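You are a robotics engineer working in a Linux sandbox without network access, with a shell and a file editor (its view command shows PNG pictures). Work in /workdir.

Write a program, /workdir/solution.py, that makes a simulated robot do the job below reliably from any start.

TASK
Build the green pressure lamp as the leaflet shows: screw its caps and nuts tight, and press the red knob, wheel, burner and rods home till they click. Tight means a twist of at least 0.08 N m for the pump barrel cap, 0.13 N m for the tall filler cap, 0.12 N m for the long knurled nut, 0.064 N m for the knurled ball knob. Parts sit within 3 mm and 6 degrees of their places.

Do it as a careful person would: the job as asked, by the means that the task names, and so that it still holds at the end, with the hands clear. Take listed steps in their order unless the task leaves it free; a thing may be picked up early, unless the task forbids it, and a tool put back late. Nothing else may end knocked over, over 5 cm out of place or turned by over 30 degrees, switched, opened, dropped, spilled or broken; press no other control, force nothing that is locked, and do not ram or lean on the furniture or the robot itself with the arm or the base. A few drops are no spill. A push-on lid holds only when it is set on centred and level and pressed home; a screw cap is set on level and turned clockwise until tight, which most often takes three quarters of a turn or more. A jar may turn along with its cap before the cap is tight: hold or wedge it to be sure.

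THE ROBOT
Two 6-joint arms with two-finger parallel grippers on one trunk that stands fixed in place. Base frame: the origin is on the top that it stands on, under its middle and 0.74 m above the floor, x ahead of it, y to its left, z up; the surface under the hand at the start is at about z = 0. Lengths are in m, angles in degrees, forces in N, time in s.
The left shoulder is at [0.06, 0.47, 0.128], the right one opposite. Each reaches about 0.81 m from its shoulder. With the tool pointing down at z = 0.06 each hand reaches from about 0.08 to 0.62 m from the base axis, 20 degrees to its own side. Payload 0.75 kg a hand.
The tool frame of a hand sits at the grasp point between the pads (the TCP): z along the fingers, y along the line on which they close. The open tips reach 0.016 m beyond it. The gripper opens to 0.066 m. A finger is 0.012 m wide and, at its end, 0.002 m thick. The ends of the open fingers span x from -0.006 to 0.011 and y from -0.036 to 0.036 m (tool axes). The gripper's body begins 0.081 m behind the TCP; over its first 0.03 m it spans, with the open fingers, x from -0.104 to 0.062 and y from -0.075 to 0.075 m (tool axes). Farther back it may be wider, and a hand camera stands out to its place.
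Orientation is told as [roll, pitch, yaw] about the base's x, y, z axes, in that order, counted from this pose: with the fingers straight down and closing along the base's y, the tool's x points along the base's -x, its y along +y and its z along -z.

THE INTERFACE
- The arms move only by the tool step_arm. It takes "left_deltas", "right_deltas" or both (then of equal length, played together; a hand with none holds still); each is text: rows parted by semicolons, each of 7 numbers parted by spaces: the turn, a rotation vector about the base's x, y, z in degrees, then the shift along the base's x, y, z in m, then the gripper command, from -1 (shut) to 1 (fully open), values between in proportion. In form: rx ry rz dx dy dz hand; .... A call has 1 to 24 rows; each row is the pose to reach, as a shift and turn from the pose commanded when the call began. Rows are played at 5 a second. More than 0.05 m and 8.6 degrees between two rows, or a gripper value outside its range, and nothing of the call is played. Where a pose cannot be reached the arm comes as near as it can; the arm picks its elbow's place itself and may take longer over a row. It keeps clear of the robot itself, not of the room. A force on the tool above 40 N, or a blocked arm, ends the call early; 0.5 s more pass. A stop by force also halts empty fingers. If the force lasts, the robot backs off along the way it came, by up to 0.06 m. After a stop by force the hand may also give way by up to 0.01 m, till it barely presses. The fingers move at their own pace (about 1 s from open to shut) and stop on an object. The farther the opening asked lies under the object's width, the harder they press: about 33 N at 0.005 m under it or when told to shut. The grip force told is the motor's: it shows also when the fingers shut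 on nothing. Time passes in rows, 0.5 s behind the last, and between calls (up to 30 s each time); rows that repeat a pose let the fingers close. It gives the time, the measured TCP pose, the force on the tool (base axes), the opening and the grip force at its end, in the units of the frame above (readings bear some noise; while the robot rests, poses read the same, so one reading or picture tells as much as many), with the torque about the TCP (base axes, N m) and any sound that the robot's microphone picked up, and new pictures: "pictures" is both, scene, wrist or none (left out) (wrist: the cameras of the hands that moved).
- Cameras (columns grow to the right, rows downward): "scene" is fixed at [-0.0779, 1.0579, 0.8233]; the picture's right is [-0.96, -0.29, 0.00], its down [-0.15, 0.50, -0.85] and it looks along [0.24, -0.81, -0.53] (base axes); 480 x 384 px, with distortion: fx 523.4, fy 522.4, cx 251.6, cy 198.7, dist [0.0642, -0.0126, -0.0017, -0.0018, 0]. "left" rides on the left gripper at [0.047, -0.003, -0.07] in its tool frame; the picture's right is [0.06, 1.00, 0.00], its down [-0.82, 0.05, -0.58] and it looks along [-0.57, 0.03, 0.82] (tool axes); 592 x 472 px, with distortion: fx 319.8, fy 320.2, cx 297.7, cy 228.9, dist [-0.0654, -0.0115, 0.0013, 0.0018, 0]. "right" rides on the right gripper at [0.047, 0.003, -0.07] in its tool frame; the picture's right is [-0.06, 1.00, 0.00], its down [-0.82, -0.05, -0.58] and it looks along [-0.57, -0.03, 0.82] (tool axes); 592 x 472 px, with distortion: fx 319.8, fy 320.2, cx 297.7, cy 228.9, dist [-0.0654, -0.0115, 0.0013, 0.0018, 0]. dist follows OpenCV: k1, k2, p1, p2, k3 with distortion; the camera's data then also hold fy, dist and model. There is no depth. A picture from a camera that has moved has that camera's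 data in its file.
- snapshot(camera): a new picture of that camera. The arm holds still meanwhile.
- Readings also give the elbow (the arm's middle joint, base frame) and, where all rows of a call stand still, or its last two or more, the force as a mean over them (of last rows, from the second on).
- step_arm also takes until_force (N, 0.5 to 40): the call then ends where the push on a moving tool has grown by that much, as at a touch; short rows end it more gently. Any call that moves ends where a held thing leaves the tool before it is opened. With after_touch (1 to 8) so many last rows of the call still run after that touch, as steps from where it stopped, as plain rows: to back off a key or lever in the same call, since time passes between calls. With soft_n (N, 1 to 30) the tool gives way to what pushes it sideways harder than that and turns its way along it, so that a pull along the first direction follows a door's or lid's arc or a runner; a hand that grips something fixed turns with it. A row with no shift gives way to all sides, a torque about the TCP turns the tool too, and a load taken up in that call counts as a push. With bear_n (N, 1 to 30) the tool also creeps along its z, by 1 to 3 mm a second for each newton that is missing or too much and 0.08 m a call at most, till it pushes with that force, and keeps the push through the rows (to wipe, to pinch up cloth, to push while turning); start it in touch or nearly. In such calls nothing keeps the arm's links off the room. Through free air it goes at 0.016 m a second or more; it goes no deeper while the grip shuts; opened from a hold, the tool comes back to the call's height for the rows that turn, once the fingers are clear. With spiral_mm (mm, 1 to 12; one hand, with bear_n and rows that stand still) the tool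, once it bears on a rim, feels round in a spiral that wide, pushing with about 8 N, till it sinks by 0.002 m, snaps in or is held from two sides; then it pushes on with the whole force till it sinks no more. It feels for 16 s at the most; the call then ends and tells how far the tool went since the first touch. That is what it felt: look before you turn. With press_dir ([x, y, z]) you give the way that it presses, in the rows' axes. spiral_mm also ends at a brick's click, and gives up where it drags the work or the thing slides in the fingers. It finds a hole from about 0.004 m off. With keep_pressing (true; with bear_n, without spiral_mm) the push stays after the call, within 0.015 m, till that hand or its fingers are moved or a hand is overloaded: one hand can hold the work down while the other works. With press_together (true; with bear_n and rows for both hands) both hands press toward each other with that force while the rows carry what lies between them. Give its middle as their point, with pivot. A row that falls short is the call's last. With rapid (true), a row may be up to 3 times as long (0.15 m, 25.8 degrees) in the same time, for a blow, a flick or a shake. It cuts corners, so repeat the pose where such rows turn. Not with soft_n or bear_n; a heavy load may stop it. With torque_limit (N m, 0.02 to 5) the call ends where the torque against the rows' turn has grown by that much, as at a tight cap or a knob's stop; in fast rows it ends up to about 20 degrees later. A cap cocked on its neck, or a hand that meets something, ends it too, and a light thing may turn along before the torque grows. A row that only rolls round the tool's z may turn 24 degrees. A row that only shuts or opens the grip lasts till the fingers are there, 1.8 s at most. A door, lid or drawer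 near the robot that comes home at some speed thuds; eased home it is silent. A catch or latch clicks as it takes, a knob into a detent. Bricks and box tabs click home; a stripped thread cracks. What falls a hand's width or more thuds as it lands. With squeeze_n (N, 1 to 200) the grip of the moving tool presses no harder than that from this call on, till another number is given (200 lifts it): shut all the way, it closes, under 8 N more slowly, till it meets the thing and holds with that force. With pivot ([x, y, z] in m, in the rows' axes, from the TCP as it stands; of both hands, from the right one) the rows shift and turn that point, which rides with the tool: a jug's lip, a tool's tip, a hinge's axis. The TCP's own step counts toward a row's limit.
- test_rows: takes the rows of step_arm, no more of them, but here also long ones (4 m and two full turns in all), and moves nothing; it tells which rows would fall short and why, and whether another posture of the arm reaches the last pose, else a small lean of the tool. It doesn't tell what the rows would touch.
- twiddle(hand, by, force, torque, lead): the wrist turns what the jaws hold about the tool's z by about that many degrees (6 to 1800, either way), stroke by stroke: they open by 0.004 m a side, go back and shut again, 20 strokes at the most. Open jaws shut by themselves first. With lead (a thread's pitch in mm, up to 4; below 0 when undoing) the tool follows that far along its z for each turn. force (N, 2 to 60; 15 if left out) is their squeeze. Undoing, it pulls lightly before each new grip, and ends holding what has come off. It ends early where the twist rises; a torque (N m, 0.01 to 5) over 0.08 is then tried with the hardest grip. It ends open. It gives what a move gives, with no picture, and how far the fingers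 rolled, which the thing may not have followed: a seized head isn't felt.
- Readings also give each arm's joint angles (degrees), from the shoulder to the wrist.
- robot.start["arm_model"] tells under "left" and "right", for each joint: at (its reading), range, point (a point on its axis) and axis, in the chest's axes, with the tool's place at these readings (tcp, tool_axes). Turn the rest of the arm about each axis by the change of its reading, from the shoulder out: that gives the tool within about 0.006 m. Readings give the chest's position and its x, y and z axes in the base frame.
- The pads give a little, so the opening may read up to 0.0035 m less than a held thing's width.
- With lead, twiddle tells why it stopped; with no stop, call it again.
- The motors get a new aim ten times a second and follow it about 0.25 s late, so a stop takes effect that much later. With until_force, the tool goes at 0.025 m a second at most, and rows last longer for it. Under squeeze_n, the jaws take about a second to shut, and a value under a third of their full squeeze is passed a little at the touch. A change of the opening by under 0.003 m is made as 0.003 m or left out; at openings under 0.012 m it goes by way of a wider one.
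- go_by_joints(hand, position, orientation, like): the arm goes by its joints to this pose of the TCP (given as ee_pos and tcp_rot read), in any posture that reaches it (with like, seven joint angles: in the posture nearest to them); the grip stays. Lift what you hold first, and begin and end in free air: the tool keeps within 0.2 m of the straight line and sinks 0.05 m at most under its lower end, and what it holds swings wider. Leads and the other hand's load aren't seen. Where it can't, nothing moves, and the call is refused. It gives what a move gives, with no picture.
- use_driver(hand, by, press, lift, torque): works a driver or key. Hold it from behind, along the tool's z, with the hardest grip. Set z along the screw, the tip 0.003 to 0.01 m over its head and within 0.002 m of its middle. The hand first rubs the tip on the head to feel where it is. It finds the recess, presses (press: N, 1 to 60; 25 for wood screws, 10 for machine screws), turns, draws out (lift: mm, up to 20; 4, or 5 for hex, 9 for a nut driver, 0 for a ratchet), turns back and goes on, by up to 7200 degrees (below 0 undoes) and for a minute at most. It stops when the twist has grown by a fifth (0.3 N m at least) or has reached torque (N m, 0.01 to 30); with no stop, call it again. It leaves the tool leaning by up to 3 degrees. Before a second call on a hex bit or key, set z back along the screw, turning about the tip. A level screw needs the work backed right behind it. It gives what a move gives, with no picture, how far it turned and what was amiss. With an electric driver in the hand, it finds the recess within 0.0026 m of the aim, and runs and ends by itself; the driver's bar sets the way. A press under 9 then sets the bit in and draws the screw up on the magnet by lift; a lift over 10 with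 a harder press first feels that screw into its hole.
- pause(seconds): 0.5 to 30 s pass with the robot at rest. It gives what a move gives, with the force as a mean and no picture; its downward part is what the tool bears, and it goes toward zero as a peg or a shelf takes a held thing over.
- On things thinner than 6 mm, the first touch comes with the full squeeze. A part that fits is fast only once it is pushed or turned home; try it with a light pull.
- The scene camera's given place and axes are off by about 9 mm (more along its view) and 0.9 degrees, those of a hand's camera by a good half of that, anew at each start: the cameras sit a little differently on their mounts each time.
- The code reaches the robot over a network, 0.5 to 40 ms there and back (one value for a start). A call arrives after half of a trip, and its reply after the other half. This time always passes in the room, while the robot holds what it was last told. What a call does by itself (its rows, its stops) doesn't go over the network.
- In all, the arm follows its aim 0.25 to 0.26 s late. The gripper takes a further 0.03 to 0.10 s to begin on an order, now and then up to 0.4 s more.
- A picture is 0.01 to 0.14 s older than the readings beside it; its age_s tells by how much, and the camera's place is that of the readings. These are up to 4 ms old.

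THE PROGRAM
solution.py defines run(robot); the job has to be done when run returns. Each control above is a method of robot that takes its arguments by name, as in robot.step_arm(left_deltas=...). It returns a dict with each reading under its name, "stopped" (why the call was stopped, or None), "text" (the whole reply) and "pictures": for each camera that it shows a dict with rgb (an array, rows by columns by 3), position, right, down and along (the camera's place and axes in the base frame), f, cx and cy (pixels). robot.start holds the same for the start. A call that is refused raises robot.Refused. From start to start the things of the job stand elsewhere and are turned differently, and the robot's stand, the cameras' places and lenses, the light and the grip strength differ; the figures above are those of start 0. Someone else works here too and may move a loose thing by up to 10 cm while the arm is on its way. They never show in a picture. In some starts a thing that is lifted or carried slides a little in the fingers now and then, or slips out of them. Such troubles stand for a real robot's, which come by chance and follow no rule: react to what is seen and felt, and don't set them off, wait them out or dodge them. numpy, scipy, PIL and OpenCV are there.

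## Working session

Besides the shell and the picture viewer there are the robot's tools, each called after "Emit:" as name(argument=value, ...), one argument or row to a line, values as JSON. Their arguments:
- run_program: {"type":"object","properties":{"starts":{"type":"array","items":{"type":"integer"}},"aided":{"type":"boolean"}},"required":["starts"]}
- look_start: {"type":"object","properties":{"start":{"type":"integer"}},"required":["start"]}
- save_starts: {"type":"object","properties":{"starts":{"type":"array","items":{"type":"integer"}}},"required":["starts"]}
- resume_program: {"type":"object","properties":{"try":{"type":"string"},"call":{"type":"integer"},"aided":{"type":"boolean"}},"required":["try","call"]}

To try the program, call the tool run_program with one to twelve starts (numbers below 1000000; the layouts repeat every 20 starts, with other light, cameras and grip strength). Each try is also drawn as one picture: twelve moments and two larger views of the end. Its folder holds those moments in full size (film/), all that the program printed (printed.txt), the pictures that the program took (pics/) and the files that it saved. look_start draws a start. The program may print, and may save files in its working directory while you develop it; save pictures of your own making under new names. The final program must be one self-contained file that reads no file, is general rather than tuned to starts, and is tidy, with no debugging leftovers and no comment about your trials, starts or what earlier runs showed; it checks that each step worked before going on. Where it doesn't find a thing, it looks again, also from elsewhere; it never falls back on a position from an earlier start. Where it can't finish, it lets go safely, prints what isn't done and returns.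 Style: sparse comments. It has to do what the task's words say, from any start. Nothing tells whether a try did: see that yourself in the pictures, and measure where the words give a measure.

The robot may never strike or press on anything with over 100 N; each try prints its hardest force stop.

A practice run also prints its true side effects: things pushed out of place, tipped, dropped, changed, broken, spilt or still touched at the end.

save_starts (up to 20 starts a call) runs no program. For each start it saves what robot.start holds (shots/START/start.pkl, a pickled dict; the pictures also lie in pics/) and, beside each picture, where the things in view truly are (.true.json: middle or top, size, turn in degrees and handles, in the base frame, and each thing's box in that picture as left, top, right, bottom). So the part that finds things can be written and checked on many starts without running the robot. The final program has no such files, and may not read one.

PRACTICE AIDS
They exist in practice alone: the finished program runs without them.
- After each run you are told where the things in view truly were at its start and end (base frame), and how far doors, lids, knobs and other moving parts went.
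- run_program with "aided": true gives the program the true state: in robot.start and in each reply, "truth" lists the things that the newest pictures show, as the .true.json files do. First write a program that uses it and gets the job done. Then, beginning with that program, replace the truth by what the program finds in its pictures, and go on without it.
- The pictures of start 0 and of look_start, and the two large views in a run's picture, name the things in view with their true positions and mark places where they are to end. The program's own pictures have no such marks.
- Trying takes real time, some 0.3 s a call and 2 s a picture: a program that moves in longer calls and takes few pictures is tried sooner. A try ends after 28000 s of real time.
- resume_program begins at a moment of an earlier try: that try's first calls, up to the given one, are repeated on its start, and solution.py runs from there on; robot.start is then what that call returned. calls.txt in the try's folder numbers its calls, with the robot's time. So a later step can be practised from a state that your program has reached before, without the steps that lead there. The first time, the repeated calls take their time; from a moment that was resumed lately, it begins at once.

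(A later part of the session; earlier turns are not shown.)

```bash
cd /workdir/dev; mkdir -p bak17; cp *.py *.json bak17/ 2>/dev/null; wc -l p*.py; cat p4_arm.py
```

```text
   102 p0_head.py
   117 p1_shapes.py
    98 p2_models.py
   185 p3_view.py
   229 p4_arm.py
   211 p5_world.py
   204 p6_find.py
   248 p7_plan.py
   138 p8_survey.py
   293 p9_grasp.py
   307 pa_hands.py
    88 pb_job.py
  2220 total


# ---------------------------------------------------------------- arms (in axes at the shoulder)

UPPER, KINK, FORE, TOOL = np.hypot(0.0595, 0.3), np.arctan2(0.0595, 0.3), 0.3, 0.1998
LIMITS = np.array([(-74, -45, 28, -140, 20, -166), (74, 66, 168, 140, 121, 166)]) * DEG
OPEN, HARD = 0.066, 200


def spins(axis, a):
    K = np.cross(np.eye(3), axis)
    return np.eye(3) + np.sin(a)[..., None, None] * K + (1 - np.cos(a))[..., None, None] * (K @ K)


def frames(t, R):
    T = np.zeros(np.broadcast_shapes(t.shape[:-1], R.shape[:-2]) + (4, 4))
    T[..., :3, :3], T[..., :3, 3], T[..., 3, 3] = R, t, 1
    return T


def chain(Q):
    """The tool's poses at the joint angles Q, with the joints' points and axes."""
    R, p, points, axes = np.eye(3), np.zeros(Q.shape[:-1] + (3,)), [], []
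    links = [(0, 0, 0), (0.0595, 0, 0.3), (0, 0, FORE), (0, 0, 0), (0, 0, 0), (0, 0, TOOL)]
    for j, (axis, link) in enumerate(zip((Z, Y, Y, Z, Y, Z), links)):
        R = R @ spins(axis, Q[..., j])
        points.append(p)
        axes.append(R @ axis)
        p = p + R @ link
    return frames(p, R), np.stack(points, -2), np.stack(axes, -2)


def jacobian(q):
    T, points, axes = chain(q)
    return T, np.c_[np.cross(axes, T[:3, 3] - points), axes].T


def angles(T):
    """The joint angles for tool poses, elbow up and wrist bent down; NaN out of reach."""
    w = T[..., :3, 3] - TOOL * T[..., :3, 2]
    far, slope = norm(w, axis=-1), np.arctan2(np.hypot(w[..., 0], w[..., 1]), w[..., 2])
    with np.errstate(invalid='ignore'):
        upper = slope - np.arccos((UPPER ** 2 + far ** 2 - FORE ** 2) / (2 * UPPER * far)) - KINK
        fore = slope + np.arccos((FORE ** 2 + far ** 2 - UPPER ** 2) / (2 * FORE * far))
    waist = np.arctan2(w[..., 1], w[..., 0])
    M = spins(Y, -fore) @ spins(Z, -waist) @ T[..., :3, :3]
    return np.stack([waist, upper, fore - upper, np.arctan2(M[..., 1, 2], M[..., 0, 2]),
                     np.arccos(M[..., 2, 2].clip(-1, 1)), np.arctan2(M[..., 2, 1], -M[..., 2, 0])], -1)


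def loads(Q):
    """The lever of the hand's weight about each joint."""
    T, points, axes = chain(Q)
    return -np.cross(axes, (T[..., :3, 3] - 0.11 * T[..., :3, 2])[..., None, :] - points)[..., 2]


def read_pose(position, rpy):
    return frame(position, Rotation.from_euler('xyz', rpy, degrees=True).as_matrix() @ np.diag([-1.0, 1, -1]))


class Arm:
    """One arm: its readings, what has been learnt of their errors, and its commands."""

    BASE, ZERO, SAG, MOUNT, DRIFT = (slice(k, k + 6) for k in range(0, 30, 6))
    WANDER = spread(0.35, 0.1)
    UNKNOWN = block_diag(spread([6, 3, 2], 0.4), np.diag([0.1, 0.8, 0.8, 3, 3, 3.5]) ** 2 * DEG ** 2,
                         np.diag([0.01, 0.6, 1.2, 2, 2, 0.01]) ** 2 * DEG ** 2, spread([6, 6, 9], 0.6), WANDER)

    def __init__(self, world, side, start):
        self.world, self.side, self.slot = world, side, None
        self.shoulder = np.array(start['arm_model'][side]['point'][1]) + np.round(start['chest position'], 3)
        self.signs = np.array([-1, 1, 1, -1, 1, -1]) if side == 'left' else np.ones(6)
        self.errors, self.wood = np.zeros(30), (4.78, 0.235, -0.415)
        self.q = self.other = None
        self.hand, self.held, self.sure = 1.0, None, False
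        self.slack = self.idle = np.zeros(6)
        self.friction = np.array([(0, 0, 0.14, 0), (0, -2.7, 0.3, 1.8), (-0.35, 0, 0.5, 0),
                                  (0, -3, 0.13, 0), (-0.1, 0, 0.22, 0), (0, 0, 0.2, 0)]) * DEG
        self.doubt = np.array([np.diag([0.1, 0.3, 0.08, 0.3]), np.diag([0.3, 1, 0.3, 0.7]), np.diag([0.4, 0.5, 0.2, 0.3]),
                               *[np.diag([0.1, 1, 0.08, 0.3])] * 3]) ** 2 * DEG ** 2
        self.fingers = [Thing('finger', FINGERS[k], parent=self) for k in (-1, 1)]
        self.body, self.forearm = Thing('hand', HAND, parent=self), Thing('forearm', FOREARM)
        self.read(start)
        self.command = chain(self.q + self.lag(self.q)[0])[0]
        camera = start['pictures'][side]
        self.mount = inv(read_pose(start[side + '_ee_pos'], start[side + '_tcp_rot'])) @ frame(
            camera['position'], np.array([camera['right'], camera['down'], camera['along']]).T)
        self.mount[:3, :3] = rot(rotvec(self.mount[:3, :3]))

    def read(self, reply):
        q = np.array(reply[self.side + '_joint angles'])[[0, 1, 3, 4, 5, 6]] * self.signs * DEG
        self.reading = shifted(read_pose(reply[self.side + '_ee_pos'], reply[self.side + '_tcp_rot']), -self.shoulder)
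        T, J = jacobian(q)
        weight = np.r_[np.full(3, 1 / (0.07 * MM)), np.full(3, 1 / (0.04 * DEG))]
        J, e = J * weight[:, None], gap(self.reading, T) * weight
        q = q + np.linalg.solve(J.T @ J + np.eye(6) / (0.04 * DEG) ** 2, J.T @ e)
        self.travel = 0 if self.q is None else norm(q - self.q)
        self.q, self.opening = q, reply[self.side + '_opening']
        self.force, self.moment = (np.array(reply[self.side + key]) for key in ('_force', '_moment'))
        for thing, k in zip(self.fingers, (-1, 1)):
            thing.local = frame(k * Y * self.opening / 2)
        self.correct(self.errors, 0)

    def state(self):
        return self.errors

    def correct(self, state, d):
        self.errors = e = state + d
        self.base = nudge(frame(self.shoulder), e[self.BASE])
        self.load = loads(self.q)
        T, self.J = jacobian(self.q + e[self.ZERO] + e[self.SAG] * self.load)
        self.T = nudge(self.base @ T, e[self.DRIFT])

    def sway(self, n):
        A, L = np.zeros((6, n)), lever(self.T[:3, 3])
        J = L @ np.kron(np.eye(2), self.base[:3, :3]) @ self.J
        A[:, self.slot] = np.c_[lever(self.base[:3, 3]), J, J * self.load, np.zeros((6, 6)), L]
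        return A

    def camera(self):
        return self.T @ nudge(self.mount, self.errors[self.MOUNT])

    def camera_sway(self, n):
        A = self.sway(n)
        A[:, self.slot][:, self.MOUNT] = carry(self.T) @ lever(self.mount[:3, 3])
        return A

    def posed(self, Q):
        """The tool's true poses and the joints' points at the readings Q."""
        T, points, _ = chain(Q + self.errors[self.ZERO] + self.errors[self.SAG] * loads(Q))
        return self.base @ T, apply(self.base, points)

    def bulk(self, q, opening):
        """The fingers, hand and forearm at a posture, as things that hide others."""
        T, joints = self.posed(q)
        fingers = [thing.at(T @ frame(k * Y * opening / 2)) for thing, k in zip(self.fingers, (-1, 1))]
        return [*fingers, self.body.at(T), self.forearm.at(frame(joints[2], swing(Z, unit(joints[3] - joints[2]))))]

    def solve(self, T):
        """The readings at which the tool truly has the poses T."""
        drift = self.errors[self.DRIFT]
        Q = angles(inv(self.base) @ frames(T[..., :3, 3] - drift[:3], rot(-drift[3:]) @ T[..., :3, :3]))
        Q = Q - self.errors[self.ZERO]
        return Q - self.errors[self.SAG] * loads(Q - self.errors[self.SAG] * loads(Q))

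    def lag(self, Q):
        """How far the joints hang behind their command, and how far friction holds them either way."""
        g = loads(Q)
        a, b, c, d = self.friction.T
        return a + b * g, np.maximum(c + d * np.abs(g), 0.05 * DEG)

    def surplus(self):
        """How far the command leads the joints beyond their lag and friction."""
        middle, play = self.lag(self.q)
        return np.nan_to_num(angles(self.command) - self.q - middle - self.slack * play)

    def learn(self, ways):
        lead = np.nan_to_num(angles(self.command) - self.q)
        for j in np.flatnonzero(ways):
            h = np.array([1, self.load[j], ways[j], ways[j] * abs(self.load[j])])
            gain = self.doubt[j] @ h / (h @ self.doubt[j] @ h + (0.25 * DEG) ** 2)
            self.friction[j] += gain * np.clip(lead[j] - h @ self.friction[j], -0.7 * DEG, 0.7 * DEG)
            self.doubt[j] -= np.outer(gain, h @ self.doubt[j])

    def send(self, poses, **options):
        """Commands the poses, one a row or more. Returns whether the arm was let through."""
        poses = self.split(poses)
        for k in range(0, len(poses), 24):
            steps = [gap(T, self.command) for T in poses[k:k + 24]]
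            rows = ['%.3f %.3f %.3f %.5f %.5f %.5f %.4f' % (*d[3:] / DEG, *d[:3], self.hand) for d in steps]
            reply = self.world.call('step_arm', **{self.side + '_deltas': '; '.join(rows)}, **options)
            self.command = poses[k:k + 24][-1]
            if reply['stopped'] or 'out of reach' in reply['text']:
                self.command, self.sure, self.slack, self.idle = self.reading, False, np.zeros(6), np.zeros(6)
                return False
        return True

    def grip(self, opening, **options):
        self.hand = 2 * np.clip(opening / OPEN, 0, 1) - 1
        self.send([self.command], **options)

    def follow(self, Q, stride=30 * MM, learn=False, pace=6.5 * DEG, **options):
        """Follows a joint path that begins where the arm is, leading each joint by its lag."""
        T = chain(Q)[0]
        turn = np.arccos(np.clip((np.einsum('nij,nij->n', T[1:, :3, :3], T[:-1, :3, :3]) - 1) / 2, -1, 1))
        cost = np.maximum(norm(np.diff(T[:, :3, 3], axis=0), axis=1) / stride, turn / pace)
        cost = np.r_[0, np.cumsum(np.maximum(cost, np.abs(np.diff(Q, axis=0)).max(1) / (9 * DEG)))]
        n = max(1, int(np.ceil(cost[-1])))
        marks = np.linspace(0, cost[-1], n + 1)
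        if n > 2:
            marks = np.r_[0, marks[1] / 3, marks[1:-1], marks[-1] - marks[1] / 3, marks[-1]]
        Q = np.array([np.interp(marks, cost, column) for column in Q.T]).T
        middle, play = self.lag(Q)
        slack, stuck, run, bias, aims = self.slack, Q[0], np.zeros(6), self.surplus(), []
        for k in range(1, len(Q)):
            moved = np.abs(Q[k] - stuck) > 0.04 * DEG
            way = np.where(moved, np.sign(Q[k] - stuck), slack)
            run = np.where(way == slack, run, 0) + (Q[k] - stuck) * moved
            slack, stuck = way, np.where(moved, Q[k], stuck)
            aims.append(Q[k] + middle[k] + slack * play[k] + bias * np.exp(-(norm(Q[k] - Q[0]) / 0.25) ** 2))
        if not self.send(chain(np.array(aims))[0], **options):
            return False
        self.slack = slack
        if learn and self.sure and norm(Q[-1] - Q[0]) > 0.25:
            self.learn(np.where(np.abs(run) > 1.5 * DEG, slack, 0))
        return True

    def split(self, poses):
        """Puts in rows wherever a step would be too long."""
        out, last = [], self.command
        for T in poses:
            d = gap(T, last)
            rolls = norm(d[:3]) + norm(np.cross(d[3:], last[:3, 2])) < 1e-6
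            n = int(max(norm(d[:3]) / 0.049, norm(d[3:]) / ((23 if rolls else 8.5) * DEG))) + 1
            out += [nudge(last, d * (k + 1) / n) for k in range(n)]
            last = T
        return out

    def anchor(self):
        """Makes the commanded pose known, by giving one outright."""
        q = self.q + self.lag(self.q)[0]
        T = shifted(chain(q)[0], self.shoulder)
        rpy = Rotation.from_matrix(T[:3, :3] @ np.diag([-1.0, 1, -1])).as_euler('xyz', degrees=True)
        try:
            self.world.call('go_by_joints', hand=self.side, position=T[:3, 3].tolist(), orientation=rpy.tolist(),
                            like=np.insert(q * self.signs / DEG, 2, 0).tolist())
        except self.world.robot.Refused:
            return
        self.command, self.sure, self.slack, self.idle = chain(q)[0], True, np.zeros(6), np.zeros(6)
```

```bash
cd /workdir/dev; cat p7_plan.py
```

```text
# ---------------------------------------------------------------- planning

LEAFLET = np.array([(0.255 + 0.65 * z, y, z) for y in np.arange(-0.2, 0.221, 0.03) for z in np.arange(0, 0.25, 0.03)])
HAND_CLOUD = np.vstack([hull.cloud(15 * MM) for hull in HAND])
STRAIN = np.array([1.0, 1.0, 0.8, 0.5, 0.4, 0.25])
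REST = np.array([-20, -15, 75, 0, 105, 0]) * DEG
WIDE = 15 * MM


def floor(P):
    """The height of the board, of the table, or of the clutter that may lie at the board's ends."""
    x, y = P[..., 0], np.abs(P[..., 1])
    return np.where(y > 0.45, 0.08, np.where((np.abs(x - 0.03) < 0.162) & (y < 0.413), BOARD_TOP * MM, 0))


def strain(Q):
    """How near the joints are to their limits, from 0 upward; infinite beyond them."""
    room = np.nan_to_num(np.minimum(Q - LIMITS[0], LIMITS[1] - Q), nan=-1)
    stretch = 5 * np.exp(-np.abs(Q[..., 2] - LIMITS[0, 2]) / (13 * DEG))
    return np.where(room.min(-1) > 0, np.exp(-np.abs(room) / (10 * DEG)).sum(-1) + stretch, np.inf)


def between(A, B, pitch=4 * MM):
    """Poses along the straight line from A to B."""
    d = gap(B, A)
    return np.array([nudge(A, d * s) for s in np.linspace(0, 1, 2 + int(max(norm(d[:3]), 0.1 * norm(d[3:])) / pitch))])


class Room:
    """What one arm has to keep clear of, as points with radii."""

    def __init__(self, arm, skip=(), close=(), postures=()):
        """The things in close may be come near to; postures are those that the other arm is going to take."""
        self.arm, other, world = arm, arm.other, arm.world
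        foot = apply(arm.base, -arm.shoulder)
        groups = [(LEAFLET, 0.02), (np.linspace(foot, foot + 0.7 * Z, 24), 0.055)]
        groups += [(apply(a.base, np.linspace(-0.1 * Z, 0 * Z, 6)), 0.082) for a in (arm, other)]
        groups += [(apply(t.T, t.cloud), 0) for t in world.things.values() if t not in (*skip, *close, arm.held)]
        groups += [(apply(step.place.pose(world), world.kit[step.name].cloud), 0) for step in STEPS
                   if step.name in world.last_seen and step.name not in world.things]
        for q in [other.q] * (other not in skip) + [q for q in postures if np.isfinite(q).all()]:
            T, joints = other.posed(q)
            groups += [(apply(T, HAND_CLOUD), 0.01), *[(apply(T @ t.local, t.cloud[::2]), 0.003) for t in other.fingers],
                       (np.linspace(joints[1:3], joints[2:4], 12).reshape(-1, 3), 0.055)]
        self.strict = sum(len(points) for points, _ in groups)
        groups += [(apply(t.T, t.cloud), 0) for t in close]
        self.points = np.vstack([points for points, _ in groups]).astype(np.float32)
        self.radii = np.concatenate([np.full(len(points), radius) for points, radius in groups])
        self.tree = cKDTree(self.points)

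    def margins(self, Q, opening, load=None):
        """How far the hand and its load (points in the tool's axes) stay clear at each posture."""
        margins = np.full(len(Q), -1.0)
        valid = np.flatnonzero(np.isfinite(strain(Q)))
        for k in np.array_split(valid, len(valid) // 24 + 1) if len(valid) else ():
            margins[k] = self.measure(*self.arm.posed(Q[k]), opening, load)
        return margins

    def measure(self, T, joints, opening, load):
        t, R = T[:, None, :3, 3], T[:, :3, :3]
        corners = np.vstack([h.corners for h in HAND] +
                            [h.corners + side * Y * opening / 2 for side in (-1, 1) for h in FINGERS[side]])
        corners = corners @ R.swapaxes(1, 2) + t
        out = corners[..., 2] - floor(corners)
        out[:, -32:] += 4 * MM * (out[:, -32:] > 1.2 * MM) * (self.strict < len(self.points))
        out = np.minimum(out.min(1), 0.04)
        out = np.minimum.reduce([out, joints[:, 2, 1] + 0.53, joints[:, 3, 2] - 0.07, 0.21 - joints[:, 3, 0]])
        near = np.flatnonzero(((self.points > corners.min((0, 1)) - 0.08) & (self.points < corners.max((0, 1)) + 0.08)).all(1))
        local = (self.points[near] - t.astype(np.float32)) @ R.astype(np.float32)
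        local[..., 1] = np.abs(local[..., 1])
        pose, k = np.nonzero((np.abs(local + np.float32([0.02, 0, 0.11])) < np.float32([0.15, 0.13, 0.17])).all(2))
        p, k = local[pose, k], near[k]
        far = np.minimum.reduce([(hull.planes[:, :3] @ (p - shift).T + hull.planes[:, 3:]).max(0) - spare
                                 for hulls, shift, spare in ((HAND, 0, 3 * MM), (FINGERS[1], Y * opening / 2, 0))
                                 for hull in hulls]) - self.radii[k]
        np.minimum.at(out, pose, far + 5 * MM * (k >= self.strict) * (far > 0.7 * MM))
        links = np.linspace(joints[:, 2], joints[:, 3], 6, axis=1)
        groups = [(links, 0.045)] + ([] if load is None else [(load @ R.swapaxes(1, 2) + t, 0)])
        for points, radius in groups:
            far, k = self.tree.query(points, distance_upper_bound=radius + 0.05)
            far = np.minimum(far - self.radii[k % len(self.radii)], points[..., 2] - floor(points))
            out = np.minimum(out, far.min(1) - radius)
        return out

    def route(self, goal, opening):
        """A clear joint path from where the arm is: two random trees grow until they meet, then corners are cut."""
        arm = self.arm
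        load = None if arm.held is None else apply(arm.held.local, arm.held.outline)
        ends = np.array([arm.q, goal]).clip(LIMITS[0] + 1e-3, LIMITS[1] - 1e-3)
        tight, tips = np.maximum(self.margins(ends, opening, load), -10 * MM), arm.posed(ends)[0][:, :3, 3]
        if not (np.abs(ends[1] - goal).max() < 3 * DEG and tight[1] > -1 * MM):
            raise Trouble(f'the {arm.side} arm has no room where it is to go')

        def leg(a, b):
            """The straight way from a toward b, as far as it is clear; near the ends it may be as tight as they are."""
            Q = np.linspace(a, b, 2 + int(norm((b - a) * [0.7, 0.7, 0.5, 0.3, 0.3, 0.12]) / 0.008))
            away = norm(arm.posed(Q)[0][:, None, :3, 3] - tips, axis=2)
            need = np.minimum((tight - 1.5 * MM + 0.25 * np.maximum(away - 2 * np.abs(tight), 0)).min(1), WIDE)
            for k in range(1, len(Q), 12):
                blocked = np.flatnonzero(self.margins(Q[k:k + 12], opening, load) < need[k:k + 12])
                if len(blocked):
                    return Q[:max(k + blocked[0] - 1, 1)]
            return Q

        def grow(tree, target):
            branch = min(tree, key=lambda branch: norm((branch[-1] - target) * STRAIN))
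            tree.append(np.r_[branch, leg(branch[-1], target)[1:]])
            return tree[-1][-1]

        trees = [[q[None]] for q in ends]
        for n, target in enumerate([ends[1], *self.samples(ends, 500)]):
            target = grow(trees[n % 2], target)
            if np.allclose(grow(trees[1 - n % 2], target), target):
                break
        else:
            raise Trouble(f'the {arm.side} arm finds no clear way')
        path = np.r_[trees[0][-1], trees[1][-1][-2::-1]]
        for _ in range(40 * (n > 0)):
            i, j = np.sort(RANDOM.integers(-5, len(path) + 5, 2).clip(0, len(path) - 1))
            cut = leg(path[i], path[j])
            if np.allclose(cut[-1], path[j]) and len(cut) <= j - i:
                path = np.r_[path[:i], cut, path[j + 1:]]
        return path

    def samples(self, ends, count):
        """Random postures between and round the ends, ever more widely strewn."""
        wild = np.linspace(0.4, 1.5, count)[:, None]
        Q = ends[0] + RANDOM.uniform(-0.5, 1.5, (count, 1)).clip(0, 1) * (ends[1] - ends[0])
        T = self.arm.posed(Q)[0]
        T[:, :3, 3] += wild * (RANDOM.normal((0, 0, 0.1), 0.08, (count, 3)) - 0.05 * T[:, :3, 2])
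        moved = self.arm.solve(T)
        Q = Q + wild * RANDOM.normal([0, -20, -5, 0, 0, 0], [20, 15, 15, 8, 15, 15], Q.shape) * DEG
        Q = np.where(np.isfinite(strain(moved))[:, None] & (RANDOM.random((count, 1)) < 0.7), moved, Q)
        return Q[np.isfinite(strain(Q))]


def travel(arm, goal, opening=None):
    """Goes to a posture through free air."""
    if opening is not None and opening < arm.opening - 5 * MM:
        arm.grip(opening)
    path = Room(arm).route(goal, max(arm.opening, opening or 0))
    path[0] = arm.q
    if opening is not None:
        arm.hand = 2 * opening / OPEN - 1
    if not arm.follow(path, 30 * MM if arm.held is None else 24 * MM, True):
        raise Trouble(f'the {arm.side} arm was stopped on its way')
    if Room(arm).margins(arm.q[None], arm.opening)[0] > 6 * MM:
        arm.anchor()


def park(arm):
    travel(arm, REST * [1 if arm.side == 'left' else -1, 1, 1, 1, 1, 1], OPEN)


def line(arm, goal, stride=15 * MM):
    """Moves the tool straight to a pose."""
    Q = arm.solve(between(arm.T, goal))
    if not np.isfinite(Q).all() or np.abs(np.diff(Q, axis=0)).max() > 20 * DEG:
        raise Trouble(f'the {arm.side} arm cannot reach that far')
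    if not arm.follow(Q - Q[0] + arm.q, stride):
        raise Trouble(f'the {arm.side} arm was stopped')
    arm.idle, arm.sure = arm.surplus(), False


def withdraw(arm):
    """Draws the open hand out from between the parts, upward or back along the fingers."""
    room, back, choices = Room(arm), -arm.T[:3, 2], []
    for way, length in itertools.product((Z, unit(Z + back), back), (0.03, 0.045, 0.06, 0.08)):
        goal = shifted(arm.T, way * length)
        margins = room.margins(arm.solve(between(arm.T, goal)), arm.opening)
        choices.append((min(margins[-1], WIDE) + 5 * min(margins.min() - margins[0], 0) - 0.03 * length, goal))
    line(arm, max(choices, key=lambda choice: choice[0])[1])


def creep(arm, goal, point):
    """One small move to the goal, minding most where a point of the tool gets to, and sparing joints that would
    have to turn back. Returns whether there was anything to gain."""
    weight = 1 / np.r_[0.15 * MM, 0.15 * MM, 0.5 * MM, 0.4 * DEG, 0.4 * DEG, 0.4 * DEG]
    e = weight * gap(goal @ frame(point), arm.T @ frame(point))
    J = weight[:, None] * lever(-arm.T[:3, :3] @ point) @ np.kron(np.eye(2), arm.base[:3, :3]) @ arm.J
    least, best = e @ e - 3, None
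    for free in np.array(list(itertools.product((0, 1), repeat=6))[1:]):
        dq = np.linalg.solve((J * free).T @ (J * free) + np.eye(6) / DEG ** 2, (J * free).T @ e)
        cost = norm(J @ dq - e) ** 2 + free @ ((np.sign(dq) != arm.slack) * [2, 30, 15, 2, 3, 1] + 0.2)
        if cost < least:
            least, best = cost, dq
    say('     creep', e / weight / np.r_[[MM] * 3, [DEG] * 3], None if best is None else best / DEG, arm.slack, arm.force)  #D
    if best is not None and not arm.follow(np.array([arm.q, arm.q + best]), 4 * MM):
        raise Trouble(f'the {arm.side} arm was stopped')
    return best is not None


def above(arm, goal, point):
    return apply(arm.T, point)[2] - apply(goal, point)[2]


def steer(arm, goal, point, steps=4, spare=1.2 * MM):
    """Creeps to the goal; the tool may stay under it by spare."""
    for _ in range(steps):
        height = above(arm, goal, point)
        if not creep(arm, shifted(goal, np.clip(height, -spare, 0) * Z), point):
            break


def lower(arm, goal, point):
    """Creeps down the upright line to the goal, or until the tool meets something; returns how far it fell short."""
    calm = max(arm.force[2], 3.0)
    for k in range(60):
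        height = above(arm, goal, point)
        stride = min(height, 2.5 * MM) if height < 9 * MM or k < 2 else min(height - 6.5 * MM, 10 * MM)
        if height < 0.7 * MM or not creep(arm, shifted(goal, (height - stride) * Z), point):
            break
        if height - above(arm, goal, point) > 0.7 * stride:
            calm = min(max(arm.force[2], 2.0), calm + 1.5)
        if arm.force[2] > calm + 6:
            break
    return above(arm, goal, point)


def sights(arm, target, distances, slopes):
    """Postures from which the camera sees the target clear of the fingers, with each one's line of sight."""
    grid = itertools.product(np.arange(0, 360, 15.0), slopes, (0, -35, 35, -70, 70, -110, 110), distances)
    way, slope, roll, far = (np.array(list(grid)) * [DEG, DEG, DEG, 1]).T
    V = spins(Z, way) @ spins(Y, np.pi / 2 + slope)
    R = V @ spins(Z, roll) @ rot(Y * 17 * DEG)
    Q = arm.solve(frames(target - far[:, None] * V[:, :, 2] - R @ arm.mount[:3, 3], R))
    k = np.isfinite(strain(Q))
    return Q[k], V[k, :, 2], far[k], roll[k]


def visit(arm, Q, cost, suits=None):
    """Goes to the cheapest of the postures Q that is clear and suits."""
    room = Room(arm)
    order = np.argsort(cost + 0.6 * strain(Q) + 0.15 * norm((Q - arm.q) * STRAIN, axis=1))[:1200]
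    for k in np.array_split(order, len(order) // 24 + 1):
        for i in k[room.margins(Q[k], OPEN) > WIDE + 8 * MM]:
            if suits is None or suits(i):
                return travel(arm, Q[i], OPEN)
    raise Trouble(f'the {arm.side} arm finds no place to look from')


def aim(arm, target, way, slope, far):
    """Points the camera at the target, as nearly as it can along that heading and slope (degrees)."""
    Q, lines, distance, roll = sights(arm, target, far * np.array([0.85, 1, 1.2]), slope + np.array([-24, -12, 0, 10]))
    wish = heading(way * DEG) * np.cos(slope * DEG) - Z * np.sin(slope * DEG)
    visit(arm, Q, 2 * norm(lines - wish, axis=1) + 2 * np.abs(distance / far - 1) + 0.3 * np.abs(roll))
```

```bash
cd /workdir/dev; cat p9_grasp.py
```

```text
# ---------------------------------------------------------------- the leaflet (millimetres and degrees)

class Place:
    """A pose in the frame of a host. A part gets there from above, through gates: at each, a height on its own axis
    (the mouth) meets a point of another thing. A turn by period makes no difference (0: no turn does)."""

    def __init__(self, host, local, gates, period=0):
        self.host, self.local, self.period = host, local, period
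        self.gates = [(mouth * MM, guide, np.array(point) * MM) for mouth, guide, point in gates]

    def pose(self, world, part=None):
        """The place in the board's frame, turned as nearly as may be like the part."""
        T = world.things[self.host].T @ self.local
        if part is None:
            return T
        R = T[:3, :3].T @ swing(part.T[:3, 2], T[:3, 2]) @ part.T[:3, :3]
        yaw = np.arctan2(R[1, 0], R[0, 0]) / DEG
        return T @ spot(0, 0, 0, self.period * round(yaw / self.period) if self.period else yaw)

    def heights(self, world):
        """How far above the place the part meets each gate."""
        level = self.pose(world)[2, 3]
        return [apply(world.things[guide].T, point)[2] - mouth - level for mouth, guide, point in self.gates]

    def lift(self, world):
        return max(self.heights(world)) + 18 * MM


class Grip:
    """The fingers close on width, radius away from the part's axis, and reach down to the height low.
    Open, they have to pass the width span; they let go with some ease."""

    def __init__(self, width, low, radius=0.0, span=0.0, ease=6.0):
        self.width, self.low, self.radius = width * MM, low * MM, radius * MM
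        self.wide, self.loose = (max(width, span) + 8) * MM, (max(width, span) + ease) * MM

    def holds(self, arm):
        return max(0.93 * self.width - 3.7 * MM, 0.8 * MM) < arm.opening < self.width + 3 * MM


class Step:
    """One part: where on the tank it is set down, and how much deeper it then goes: screwed to a twist,
    pressed with the fingers on a ledge, or by its own weight. Till then it may stand askew by lean."""

    def __init__(self, name, at, gates, grip, period=0, deeper=0.0, twist=0.0, ledge=None, lean=2, squeeze=HARD):
        self.name, self.place, self.grip = name, Place('tank', spot(*at), gates, period), grip
        self.deeper, self.twist, self.ledge, self.lean, self.squeeze = deeper * MM, twist, ledge, lean * DEG, squeeze
        self.falls = bool(deeper and not twist and not ledge)

    def offset(self, world):
        """How far the part is from its final place: sideways, upward and in angle."""
        part = world.things[self.name]
        d = gap(part.T, self.place.pose(world, part))
        return norm(d[:2]), d[2] + self.deeper, norm(d[3:])

    def rests(self, world):
        """Whether the part is set down in its place."""
        aside, height, angle = self.offset(world)
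        return aside < 3 * MM and -3 * MM < height < 2.5 * MM + self.deeper * (not self.falls) and angle < self.lean + 5 * DEG

    def settle(self, world, height):
        """Keeps what is thought of the part within the play of its place, up to a height above its final one."""
        part, play = world.things[self.name], np.repeat([1.2 * MM, self.lean if height else 2 * DEG], 3)
        seat = inv(part.parent.T) @ shifted(self.place.pose(world, part), -self.deeper * Z)
        part.local, part.firm = nudge(seat, gap(part.local, seat).clip(-play, play + np.r_[height * Z, 0 * Z])), True


PUMP, FILLER, VALVE, FEED, MIDDLE = (0, -58), (0, 58), (-58, 0), (-27, 0), (0, 0)
PISTON, JET, STEM = ('plunger', (0, 0, 64.6)), ('generator', (0, 0, 82)), ('burner', (0, 0, 156.7))
STEPS = [
    Step('plunger', (*PUMP, 28.2), [(0, 'tank', (*PUMP, 76))], Grip(5.9, 52)),
    Step('pump cap', (*PUMP, 72.7), [(0, *PISTON), (11, *PISTON), (0, 'tank', (*PUMP, 76))], Grip(27, 3.5),
         deeper=4.9, twist=0.08),
    Step('knob', (*PUMP, 87.6), [(0, *PISTON)], Grip(19.6, 3.5), deeper=1.5, ledge=Grip(0, 18.5)),
    Step('strainer', (*FILLER, 67), [(0, 'tank', (*FILLER, 79.7))], Grip(20.9, 14.5)),
    Step('wheel', (*VALVE, 78), [(0, 'tank', (*VALVE, 84))], Grip(28.3, 3.5), deeper=1.8, ledge=Grip(0, 16.8)),
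    Step('filler cap', (*FILLER, 74), [(0, 'strainer', (0, 0, 20.1)), (0, 'tank', (*FILLER, 79.7))], Grip(29, 8),
         deeper=4.8, twist=0.13),
    Step('collar', (*MIDDLE, 64), [(0, 'tank', (*MIDDLE, 126)), (0, 'tank', (*MIDDLE, 92))], Grip(1.9, 32, 39.1)),
    Step('plate', (*MIDDLE, 110.2), [(0, 'tank', (*MIDDLE, 126))], Grip(2.3, 3.8, 51.8), period=360),
    Step('baffle', (*MIDDLE, 113), [(0, 'tank', (*MIDDLE, 126))], Grip(25.7, 3.8), period=360),
    Step('generator', (*FEED, 116.2), [(0, 'tank', (*FEED, 126))], Grip(5.7, 52)),
    Step('nut', (*FEED, 120), [(0, *JET), (26, *JET), (0, 'tank', (*FEED, 129))], Grip(20.6, 15),
         deeper=5.2, twist=0.12),
    Step('burner', (*MIDDLE, 115.3), [(0, 'tank', (*MIDDLE, 123.1))], Grip(5.9, 103), period=360,
         deeper=1.7, ledge=Grip(5.9, 100)),
    *[Step(f'rod {k + 1}', (*at, 114), [(0, 'plate', (*at, 12.8))], Grip(5.9, 66, span=10.4),
           deeper=1.5, ledge=Grip(4.7, 88, span=12), lean=8) for k, at in enumerate(BOSSES)],
    Step('globe', (*MIDDLE, 112.6), [(0, *STEM), (0, 'plate', (0, 0, 105)), (0, 'plate', (0, 0, 8.5))],
         Grip(2.6, 84, 47.8)),
    Step('ring', (*MIDDLE, 209), [(0, *STEM), (0, 'globe', (0, 0, 99))], Grip(2.1, 4, 51.8, ease=3.8),
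         period=90, deeper=11.7),
    Step('hood', (*MIDDLE, 205.5), [(0, *STEM), (46, *STEM)], Grip(58, 37)),
    Step('ball', (*MIDDLE, 265.6), [(0, *STEM)], Grip(25, 9),
         deeper=6.1, twist=0.064, ledge=Grip(0, 26), squeeze=10),
]
ROD_RACKS = [spot(*at, 12) for at in (*ROD_RACK, (-10, -255))]
RACKS = {'plunger': [HOMES['plunger']], 'burner': [HOMES['burner']], 'generator': [HOMES['generator']],
         **{f'rod {k + 1}': ROD_RACKS for k in range(4)}}
ANCHORS = np.array([(-70, -240, 0), (-70, 160, 0), (-180, -110, 0)]) * MM


def stations(world, part, lying):
    """Free places where a part can be put down, to be taken afresh."""
    others = [t for t in world.things.values() if t is not part]
    if part.name in RACKS and not lying:
        places = [Place('board', T, [(0, 'board', (*T[:2, 3] / MM, 26))]) for T in RACKS[part.name]]
        if part.name.startswith('rod'):
            places += [step.place for step in STEPS if step.name.startswith('rod') and step.name != part.name]
        return [place for place in places if all(norm(t.T[:3, 3] - place.pose(world)[:3, 3]) > 12 * MM for t in others)]
    turns = [rot(Z * yaw * DEG) @ rot(Y * 90 * DEG) for yaw in range(0, 360, 45)] if lying else [np.eye(3)]
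    cloud = (part.cloud - part.middle) @ turns[0].T
    clutter = cKDTree(np.vstack([apply(t.T, t.cloud)[:, :2] for t in others]))
    places = []
    for anchor in ANCHORS:
        spots = anchor + square(60, 10)
        room = clutter.query(spots[:, :2])[0] - norm(cloud[:, :2], axis=1).max()
        k = np.argmax(np.minimum(room, 30 * MM) - 0.15 * norm(spots - anchor, axis=1))
        for R in turns if room[k] > 8 * MM else ():
            T = frame(spots[k] + (floor(spots[k]) - cloud[:, 2].min()) * Z - R @ part.middle, R)
            places.append(Place('board', T, [(0, 'board', T[:3, 3] / MM + 6 * Z)]))
    return places


# ---------------------------------------------------------------- choosing grasps

LEANS, TURNS = np.arange(-170, 181, 10) * DEG, np.arange(24) * 15 * DEG
TILTS, ROLLS = np.arange(0, 41, 4) * DEG, np.arange(48) * 7.5 * DEG
PAD, AXLE = np.array([2.5, 0, 9.8]) * MM, np.array([0.5, 0, 9.8]) * MM
DEPTH, TIP = 5.5 * MM, 5.1 * MM


def grasps(grip):
    """The tool's poses in the part's frame, by lean, wall and turn."""
    lean, wall, turn = np.meshgrid(LEANS, (-1, 1) if grip.radius else (0,), TURNS, indexing='ij')
    R = spins(Z, turn) @ spins(Y, np.pi - lean)
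    height = grip.low + np.maximum(DEPTH * np.cos(lean) + TIP * np.abs(np.sin(lean)), 3 * MM)
    return frames(height[..., None] * Z + wall[..., None] * grip.radius * R[..., 1] - R @ PAD, R)


def rolls(arm, grip, part):
    """The tool's poses in a cap's frame, by tilt toward the shoulder and by turn about the tool's own axis."""
    toward = apply(inv(part.T), arm.base[:3, 3])
    R = spins(unit(np.cross(Z, toward)), TILTS[:, None]) @ spins(Z, ROLLS + np.arctan2(*toward[1::-1])) @ rot(Y * np.pi)
    return frames((grip.low + DEPTH) * Z - R @ AXLE, R)


def rate(room, T, rise, opening):
    """The cost of each tool pose, reached from rise above it; infinite where it cannot be had. Also gives the postures."""
    shape, T = T.shape[:-2], T.reshape(-1, 4, 4)
    Q = np.array([room.arm.solve(frames(T[:, :3, 3] + h * Z, T[:, :3, :3])) for h in levels(rise)])
    cost = strain(Q).max(0) + (np.arccos(-T[:, 2, 2].clip(-1, 1)) / (45 * DEG)) ** 2 + 3 * T[:, 2, 1] ** 2
    cost[(T[:, 2, 2] > -0.15) | (np.abs(T[:, 2, 1]) > 0.6) | ~(np.ptp(Q, axis=0).max(1) < 70 * DEG)] = np.inf
    tightest = np.full(len(T), 1.0)
    for postures in Q:
        k = np.flatnonzero(np.isfinite(cost) & (tightest > 1.2 * MM))
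        tightest[k] = np.minimum(tightest[k], room.margins(postures[k], opening))
    cost += np.where(tightest > 1.2 * MM, 4 * np.exp(-np.abs(tightest) / (3 * MM)), np.inf)
    cost += RANDOM.random(len(cost)) * min(room.arm.world.setbacks, 3)
    return cost.reshape(shape), Q[0].reshape(*shape, 6)


def levels(rise):
    return np.linspace(0, rise, 3 + int(rise / 0.06))


def column(arm, T, rise):
    """The postures on the way up from a tool pose."""
    return list(arm.solve(np.array([shifted(T, h * Z) for h in levels(rise)])))


def headroom(grip, part):
    """How far the hand has to rise to be clear of the part."""
    return max(0.035, apply(part.T, part.cloud)[:, 2].max() - apply(part.T, Z * grip.low)[2] + 0.018)


def reaches(arm, grip, part, G):
    """The costs and postures of the grasps G of a part where it is."""
    return rate(Room(arm, [arm.other], [part, arm.world.board]), part.T @ G, headroom(grip, part), grip.wide)


def sweeps(cost, Q):
    """For each grasp of a cap: the cost of the best clockwise stroke that begins with it, and its angle."""
    worst, best, angle = cost, np.full(cost.shape, np.inf), np.zeros(cost.shape)
    for n, swept in enumerate(ROLLS[1:25], 1):
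        smooth = np.abs(np.roll(Q, n, -2) - np.roll(Q, n - 1, -2)).max(-1) < 40 * DEG
        worst = np.maximum(worst, np.where(smooth, np.roll(cost, n, -1), np.inf))
        better = worst + np.pi / swept < best
        best, angle = np.where(better, worst + np.pi / swept, best), np.where(better, swept, angle)
    return best, angle


class Plan:
    """The one of the grasps G that serves best both to take a part and to put it at a place."""

    def __init__(self, arm, grip, part, place, G, picks):
        world = arm.world
        self.arm, self.place, self.lift, target = arm, place, place.lift(world), place.pose(world)
        T = target @ G
        T[~np.isfinite(picks).any(-1)] = np.nan
        room = Room(arm, [arm.other, part], [part.at(target)] * (part is not arm.held) + [world.board])
        puts, Q = rate(room, T, self.lift, grip.loose)
        link = np.where((np.subtract.outer(np.arange(24), np.arange(24)) * 15) % (place.period or 15), np.inf, 0)
        total = picks[..., None] + puts[..., None, :] + link
        lean, wall, first, second = np.unravel_index(total.argmin(), total.shape)
        self.cost, self.grasp = total.min(), G[lean, wall, first]
        self.target = T[lean, wall, second] @ inv(self.grasp)
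        self.text = '%s to %s %s cost %.1f = %.1f + %.1f lean %.0f turn %.0f>%.0f %s' % (arm.side, place.host, pose(place.local), self.cost, picks[lean, wall, first], puts[lean, wall, second], LEANS[lean] / DEG, first * 15, second * 15, (Q[lean, wall, second] / DEG).round())  #D


def plans(world, grip, part, places):
    """The feasible ways to get the part to one of the places, the cheapest first."""
    found = []
    for arm in world.arms if places else ():
        if part is arm.held:
            G = frames(np.zeros(3), spins(Z, TURNS))[None, None] @ inv(part.local)
            picks = np.where(TURNS, np.inf, 0)[None, None]
        elif part is not arm.other.held:
            G = grasps(grip)
            picks = reaches(arm, grip, part, G)[0]
        if part is not arm.other.held and np.isfinite(picks).any():
            found += [Plan(arm, grip, part, place, G, picks) for place in places]
    return sorted((plan for plan in found if np.isfinite(plan.cost)), key=lambda plan: plan.cost)


def choose(world, step, direct=True):
    """The plan that takes the part to its place or, where no good grasp serves for that, to a station on the way."""
    part = world.things[step.name]
    found = plans(world, step.grip, part, [step.place] * direct)[:1]
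    for lying, good in ((False, 3.5 if part.name.startswith('rod') else 7), (True, 12))[:2 - (part.name == 'burner')]:
        if any(plan.cost < good for plan in found):
            break
        for plan in plans(world, step.grip, part, stations(world, part, lying)):
            if any(other.cost < max(good, np.hypot(plan.cost, 3)) for other in found):
                break
            world.things[step.name] = ghost = part.at(plan.target)
            onward = plans(world, step.grip, ghost, [step.place])
            world.things[step.name] = part
            plan.cost = norm([plan.cost, 2, onward[0].cost if onward else 50])
            found.append(plan)
    if not found:
        raise Trouble(f'no grasp serves for the {step.name}')
    say('  plan', step.name, min(found, key=lambda plan: plan.cost).text, 'total %.1f' % min(plan.cost for plan in found))  #D
    return min(found, key=lambda plan: plan.cost)


def watch(arm, part, poses, grasp, opening, postures):
    """Brings the idle arm to where it best sees the part, held at the poses, and the lamp beside it.
    It keeps clear of the other arm's postures."""
    worker, others, stages = arm.other, [t for t in arm.world.things.values() if t is not part], []
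    lamp = np.vstack([apply(t.T, t.outline) for t in arm.world.stack(arm.world.things['tank']) if t is not part])[::7]

    def view_at(eye, q):
        view = copy.copy(eye.view)
        view.T = eye.posed(q)[0] @ eye.mount
        return view

    def insight(view, ghost, hiding):
        edges = Edges(view, [ghost], [ghost, *others, *hiding], 6.0)
        J = np.c_[edges.push, np.cross(edges.P - ghost.T[:3, 3], edges.push)]
        return J.T @ J * 15 / (len(J) + 40)

    def doubt(q):
        view, fingers = view_at(arm, q), arm.bulk(q, OPEN)[:2]
        deviations = [np.diag(np.linalg.inv(known + insight(view, ghost, hand + fingers))) ** 0.5
                      for ghost, hand, known in stages]
        rays = lamp[view.within(view.project(lamp))] - view.T[:3, 3]
        seen = cast([stages[0][0], *stages[0][1], *fingers], view.T[:3, 3], unit(rays))[0] > norm(rays, axis=1)
        return (np.average(deviations, 0, weights) @ np.r_[np.array([1, 1, 0.4]) / MM, np.array([0.4, 0.4, 0]) / DEG]
                + 2 * np.exp(-seen.sum() / 25))

    for T in poses:
        ghost, q = part.at(T), worker.solve(T @ grasp)
        hand = worker.bulk(q, opening)
        stages.append((ghost, hand, np.linalg.inv(spread(2, 4)) + 0.1 * insight(view_at(worker, q), ghost, hand[:2])))
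    weights = (3, 1)[:len(poses)]
    target = np.average([apply(T, 0.7 * part.middle) for T in poses], 0, weights)
    swept = [part.at(worker.posed(q)[0] @ inv(grasp)) for q in postures if np.isfinite(q).all()]
    room, tried = Room(arm, close=swept, postures=postures), []
    for distances in ((0.14, 0.18, 0.24, 0.33), (0.4, 0.48)):
        Q, _, far, roll = sights(arm, target, np.array(distances) + part.sizes.max() / 2, (14, 26, 38, 52))
        cost = 0.1 * np.abs(roll) + 0.3 * strain(Q) + 0.1 * norm((Q - arm.q) * STRAIN, axis=1)
        order = np.argsort(cost + 3 * far + RANDOM.random(len(Q)))[:900]
        for k in np.array_split(order, len(order) // 30 + 1):
            if len(tried) < 50:
                tried += [(cost[i] + doubt(Q[i]), i) for i in k[room.margins(Q[k], OPEN) > WIDE + 8 * MM]]
        if tried:
            say('  watch', len(tried), 'best %.2f' % min(tried)[0], 'own %.2f' % cost[min(tried)[1]], 'far %.2f' % far[min(tried)[1]], 'slope %.0f' % (np.arcsin(-_[min(tried)[1], 2]) / DEG))  #D
            return travel(arm, Q[min(tried)[1]], OPEN)
    say('  watch PARKED')  #D
    park(arm)
```

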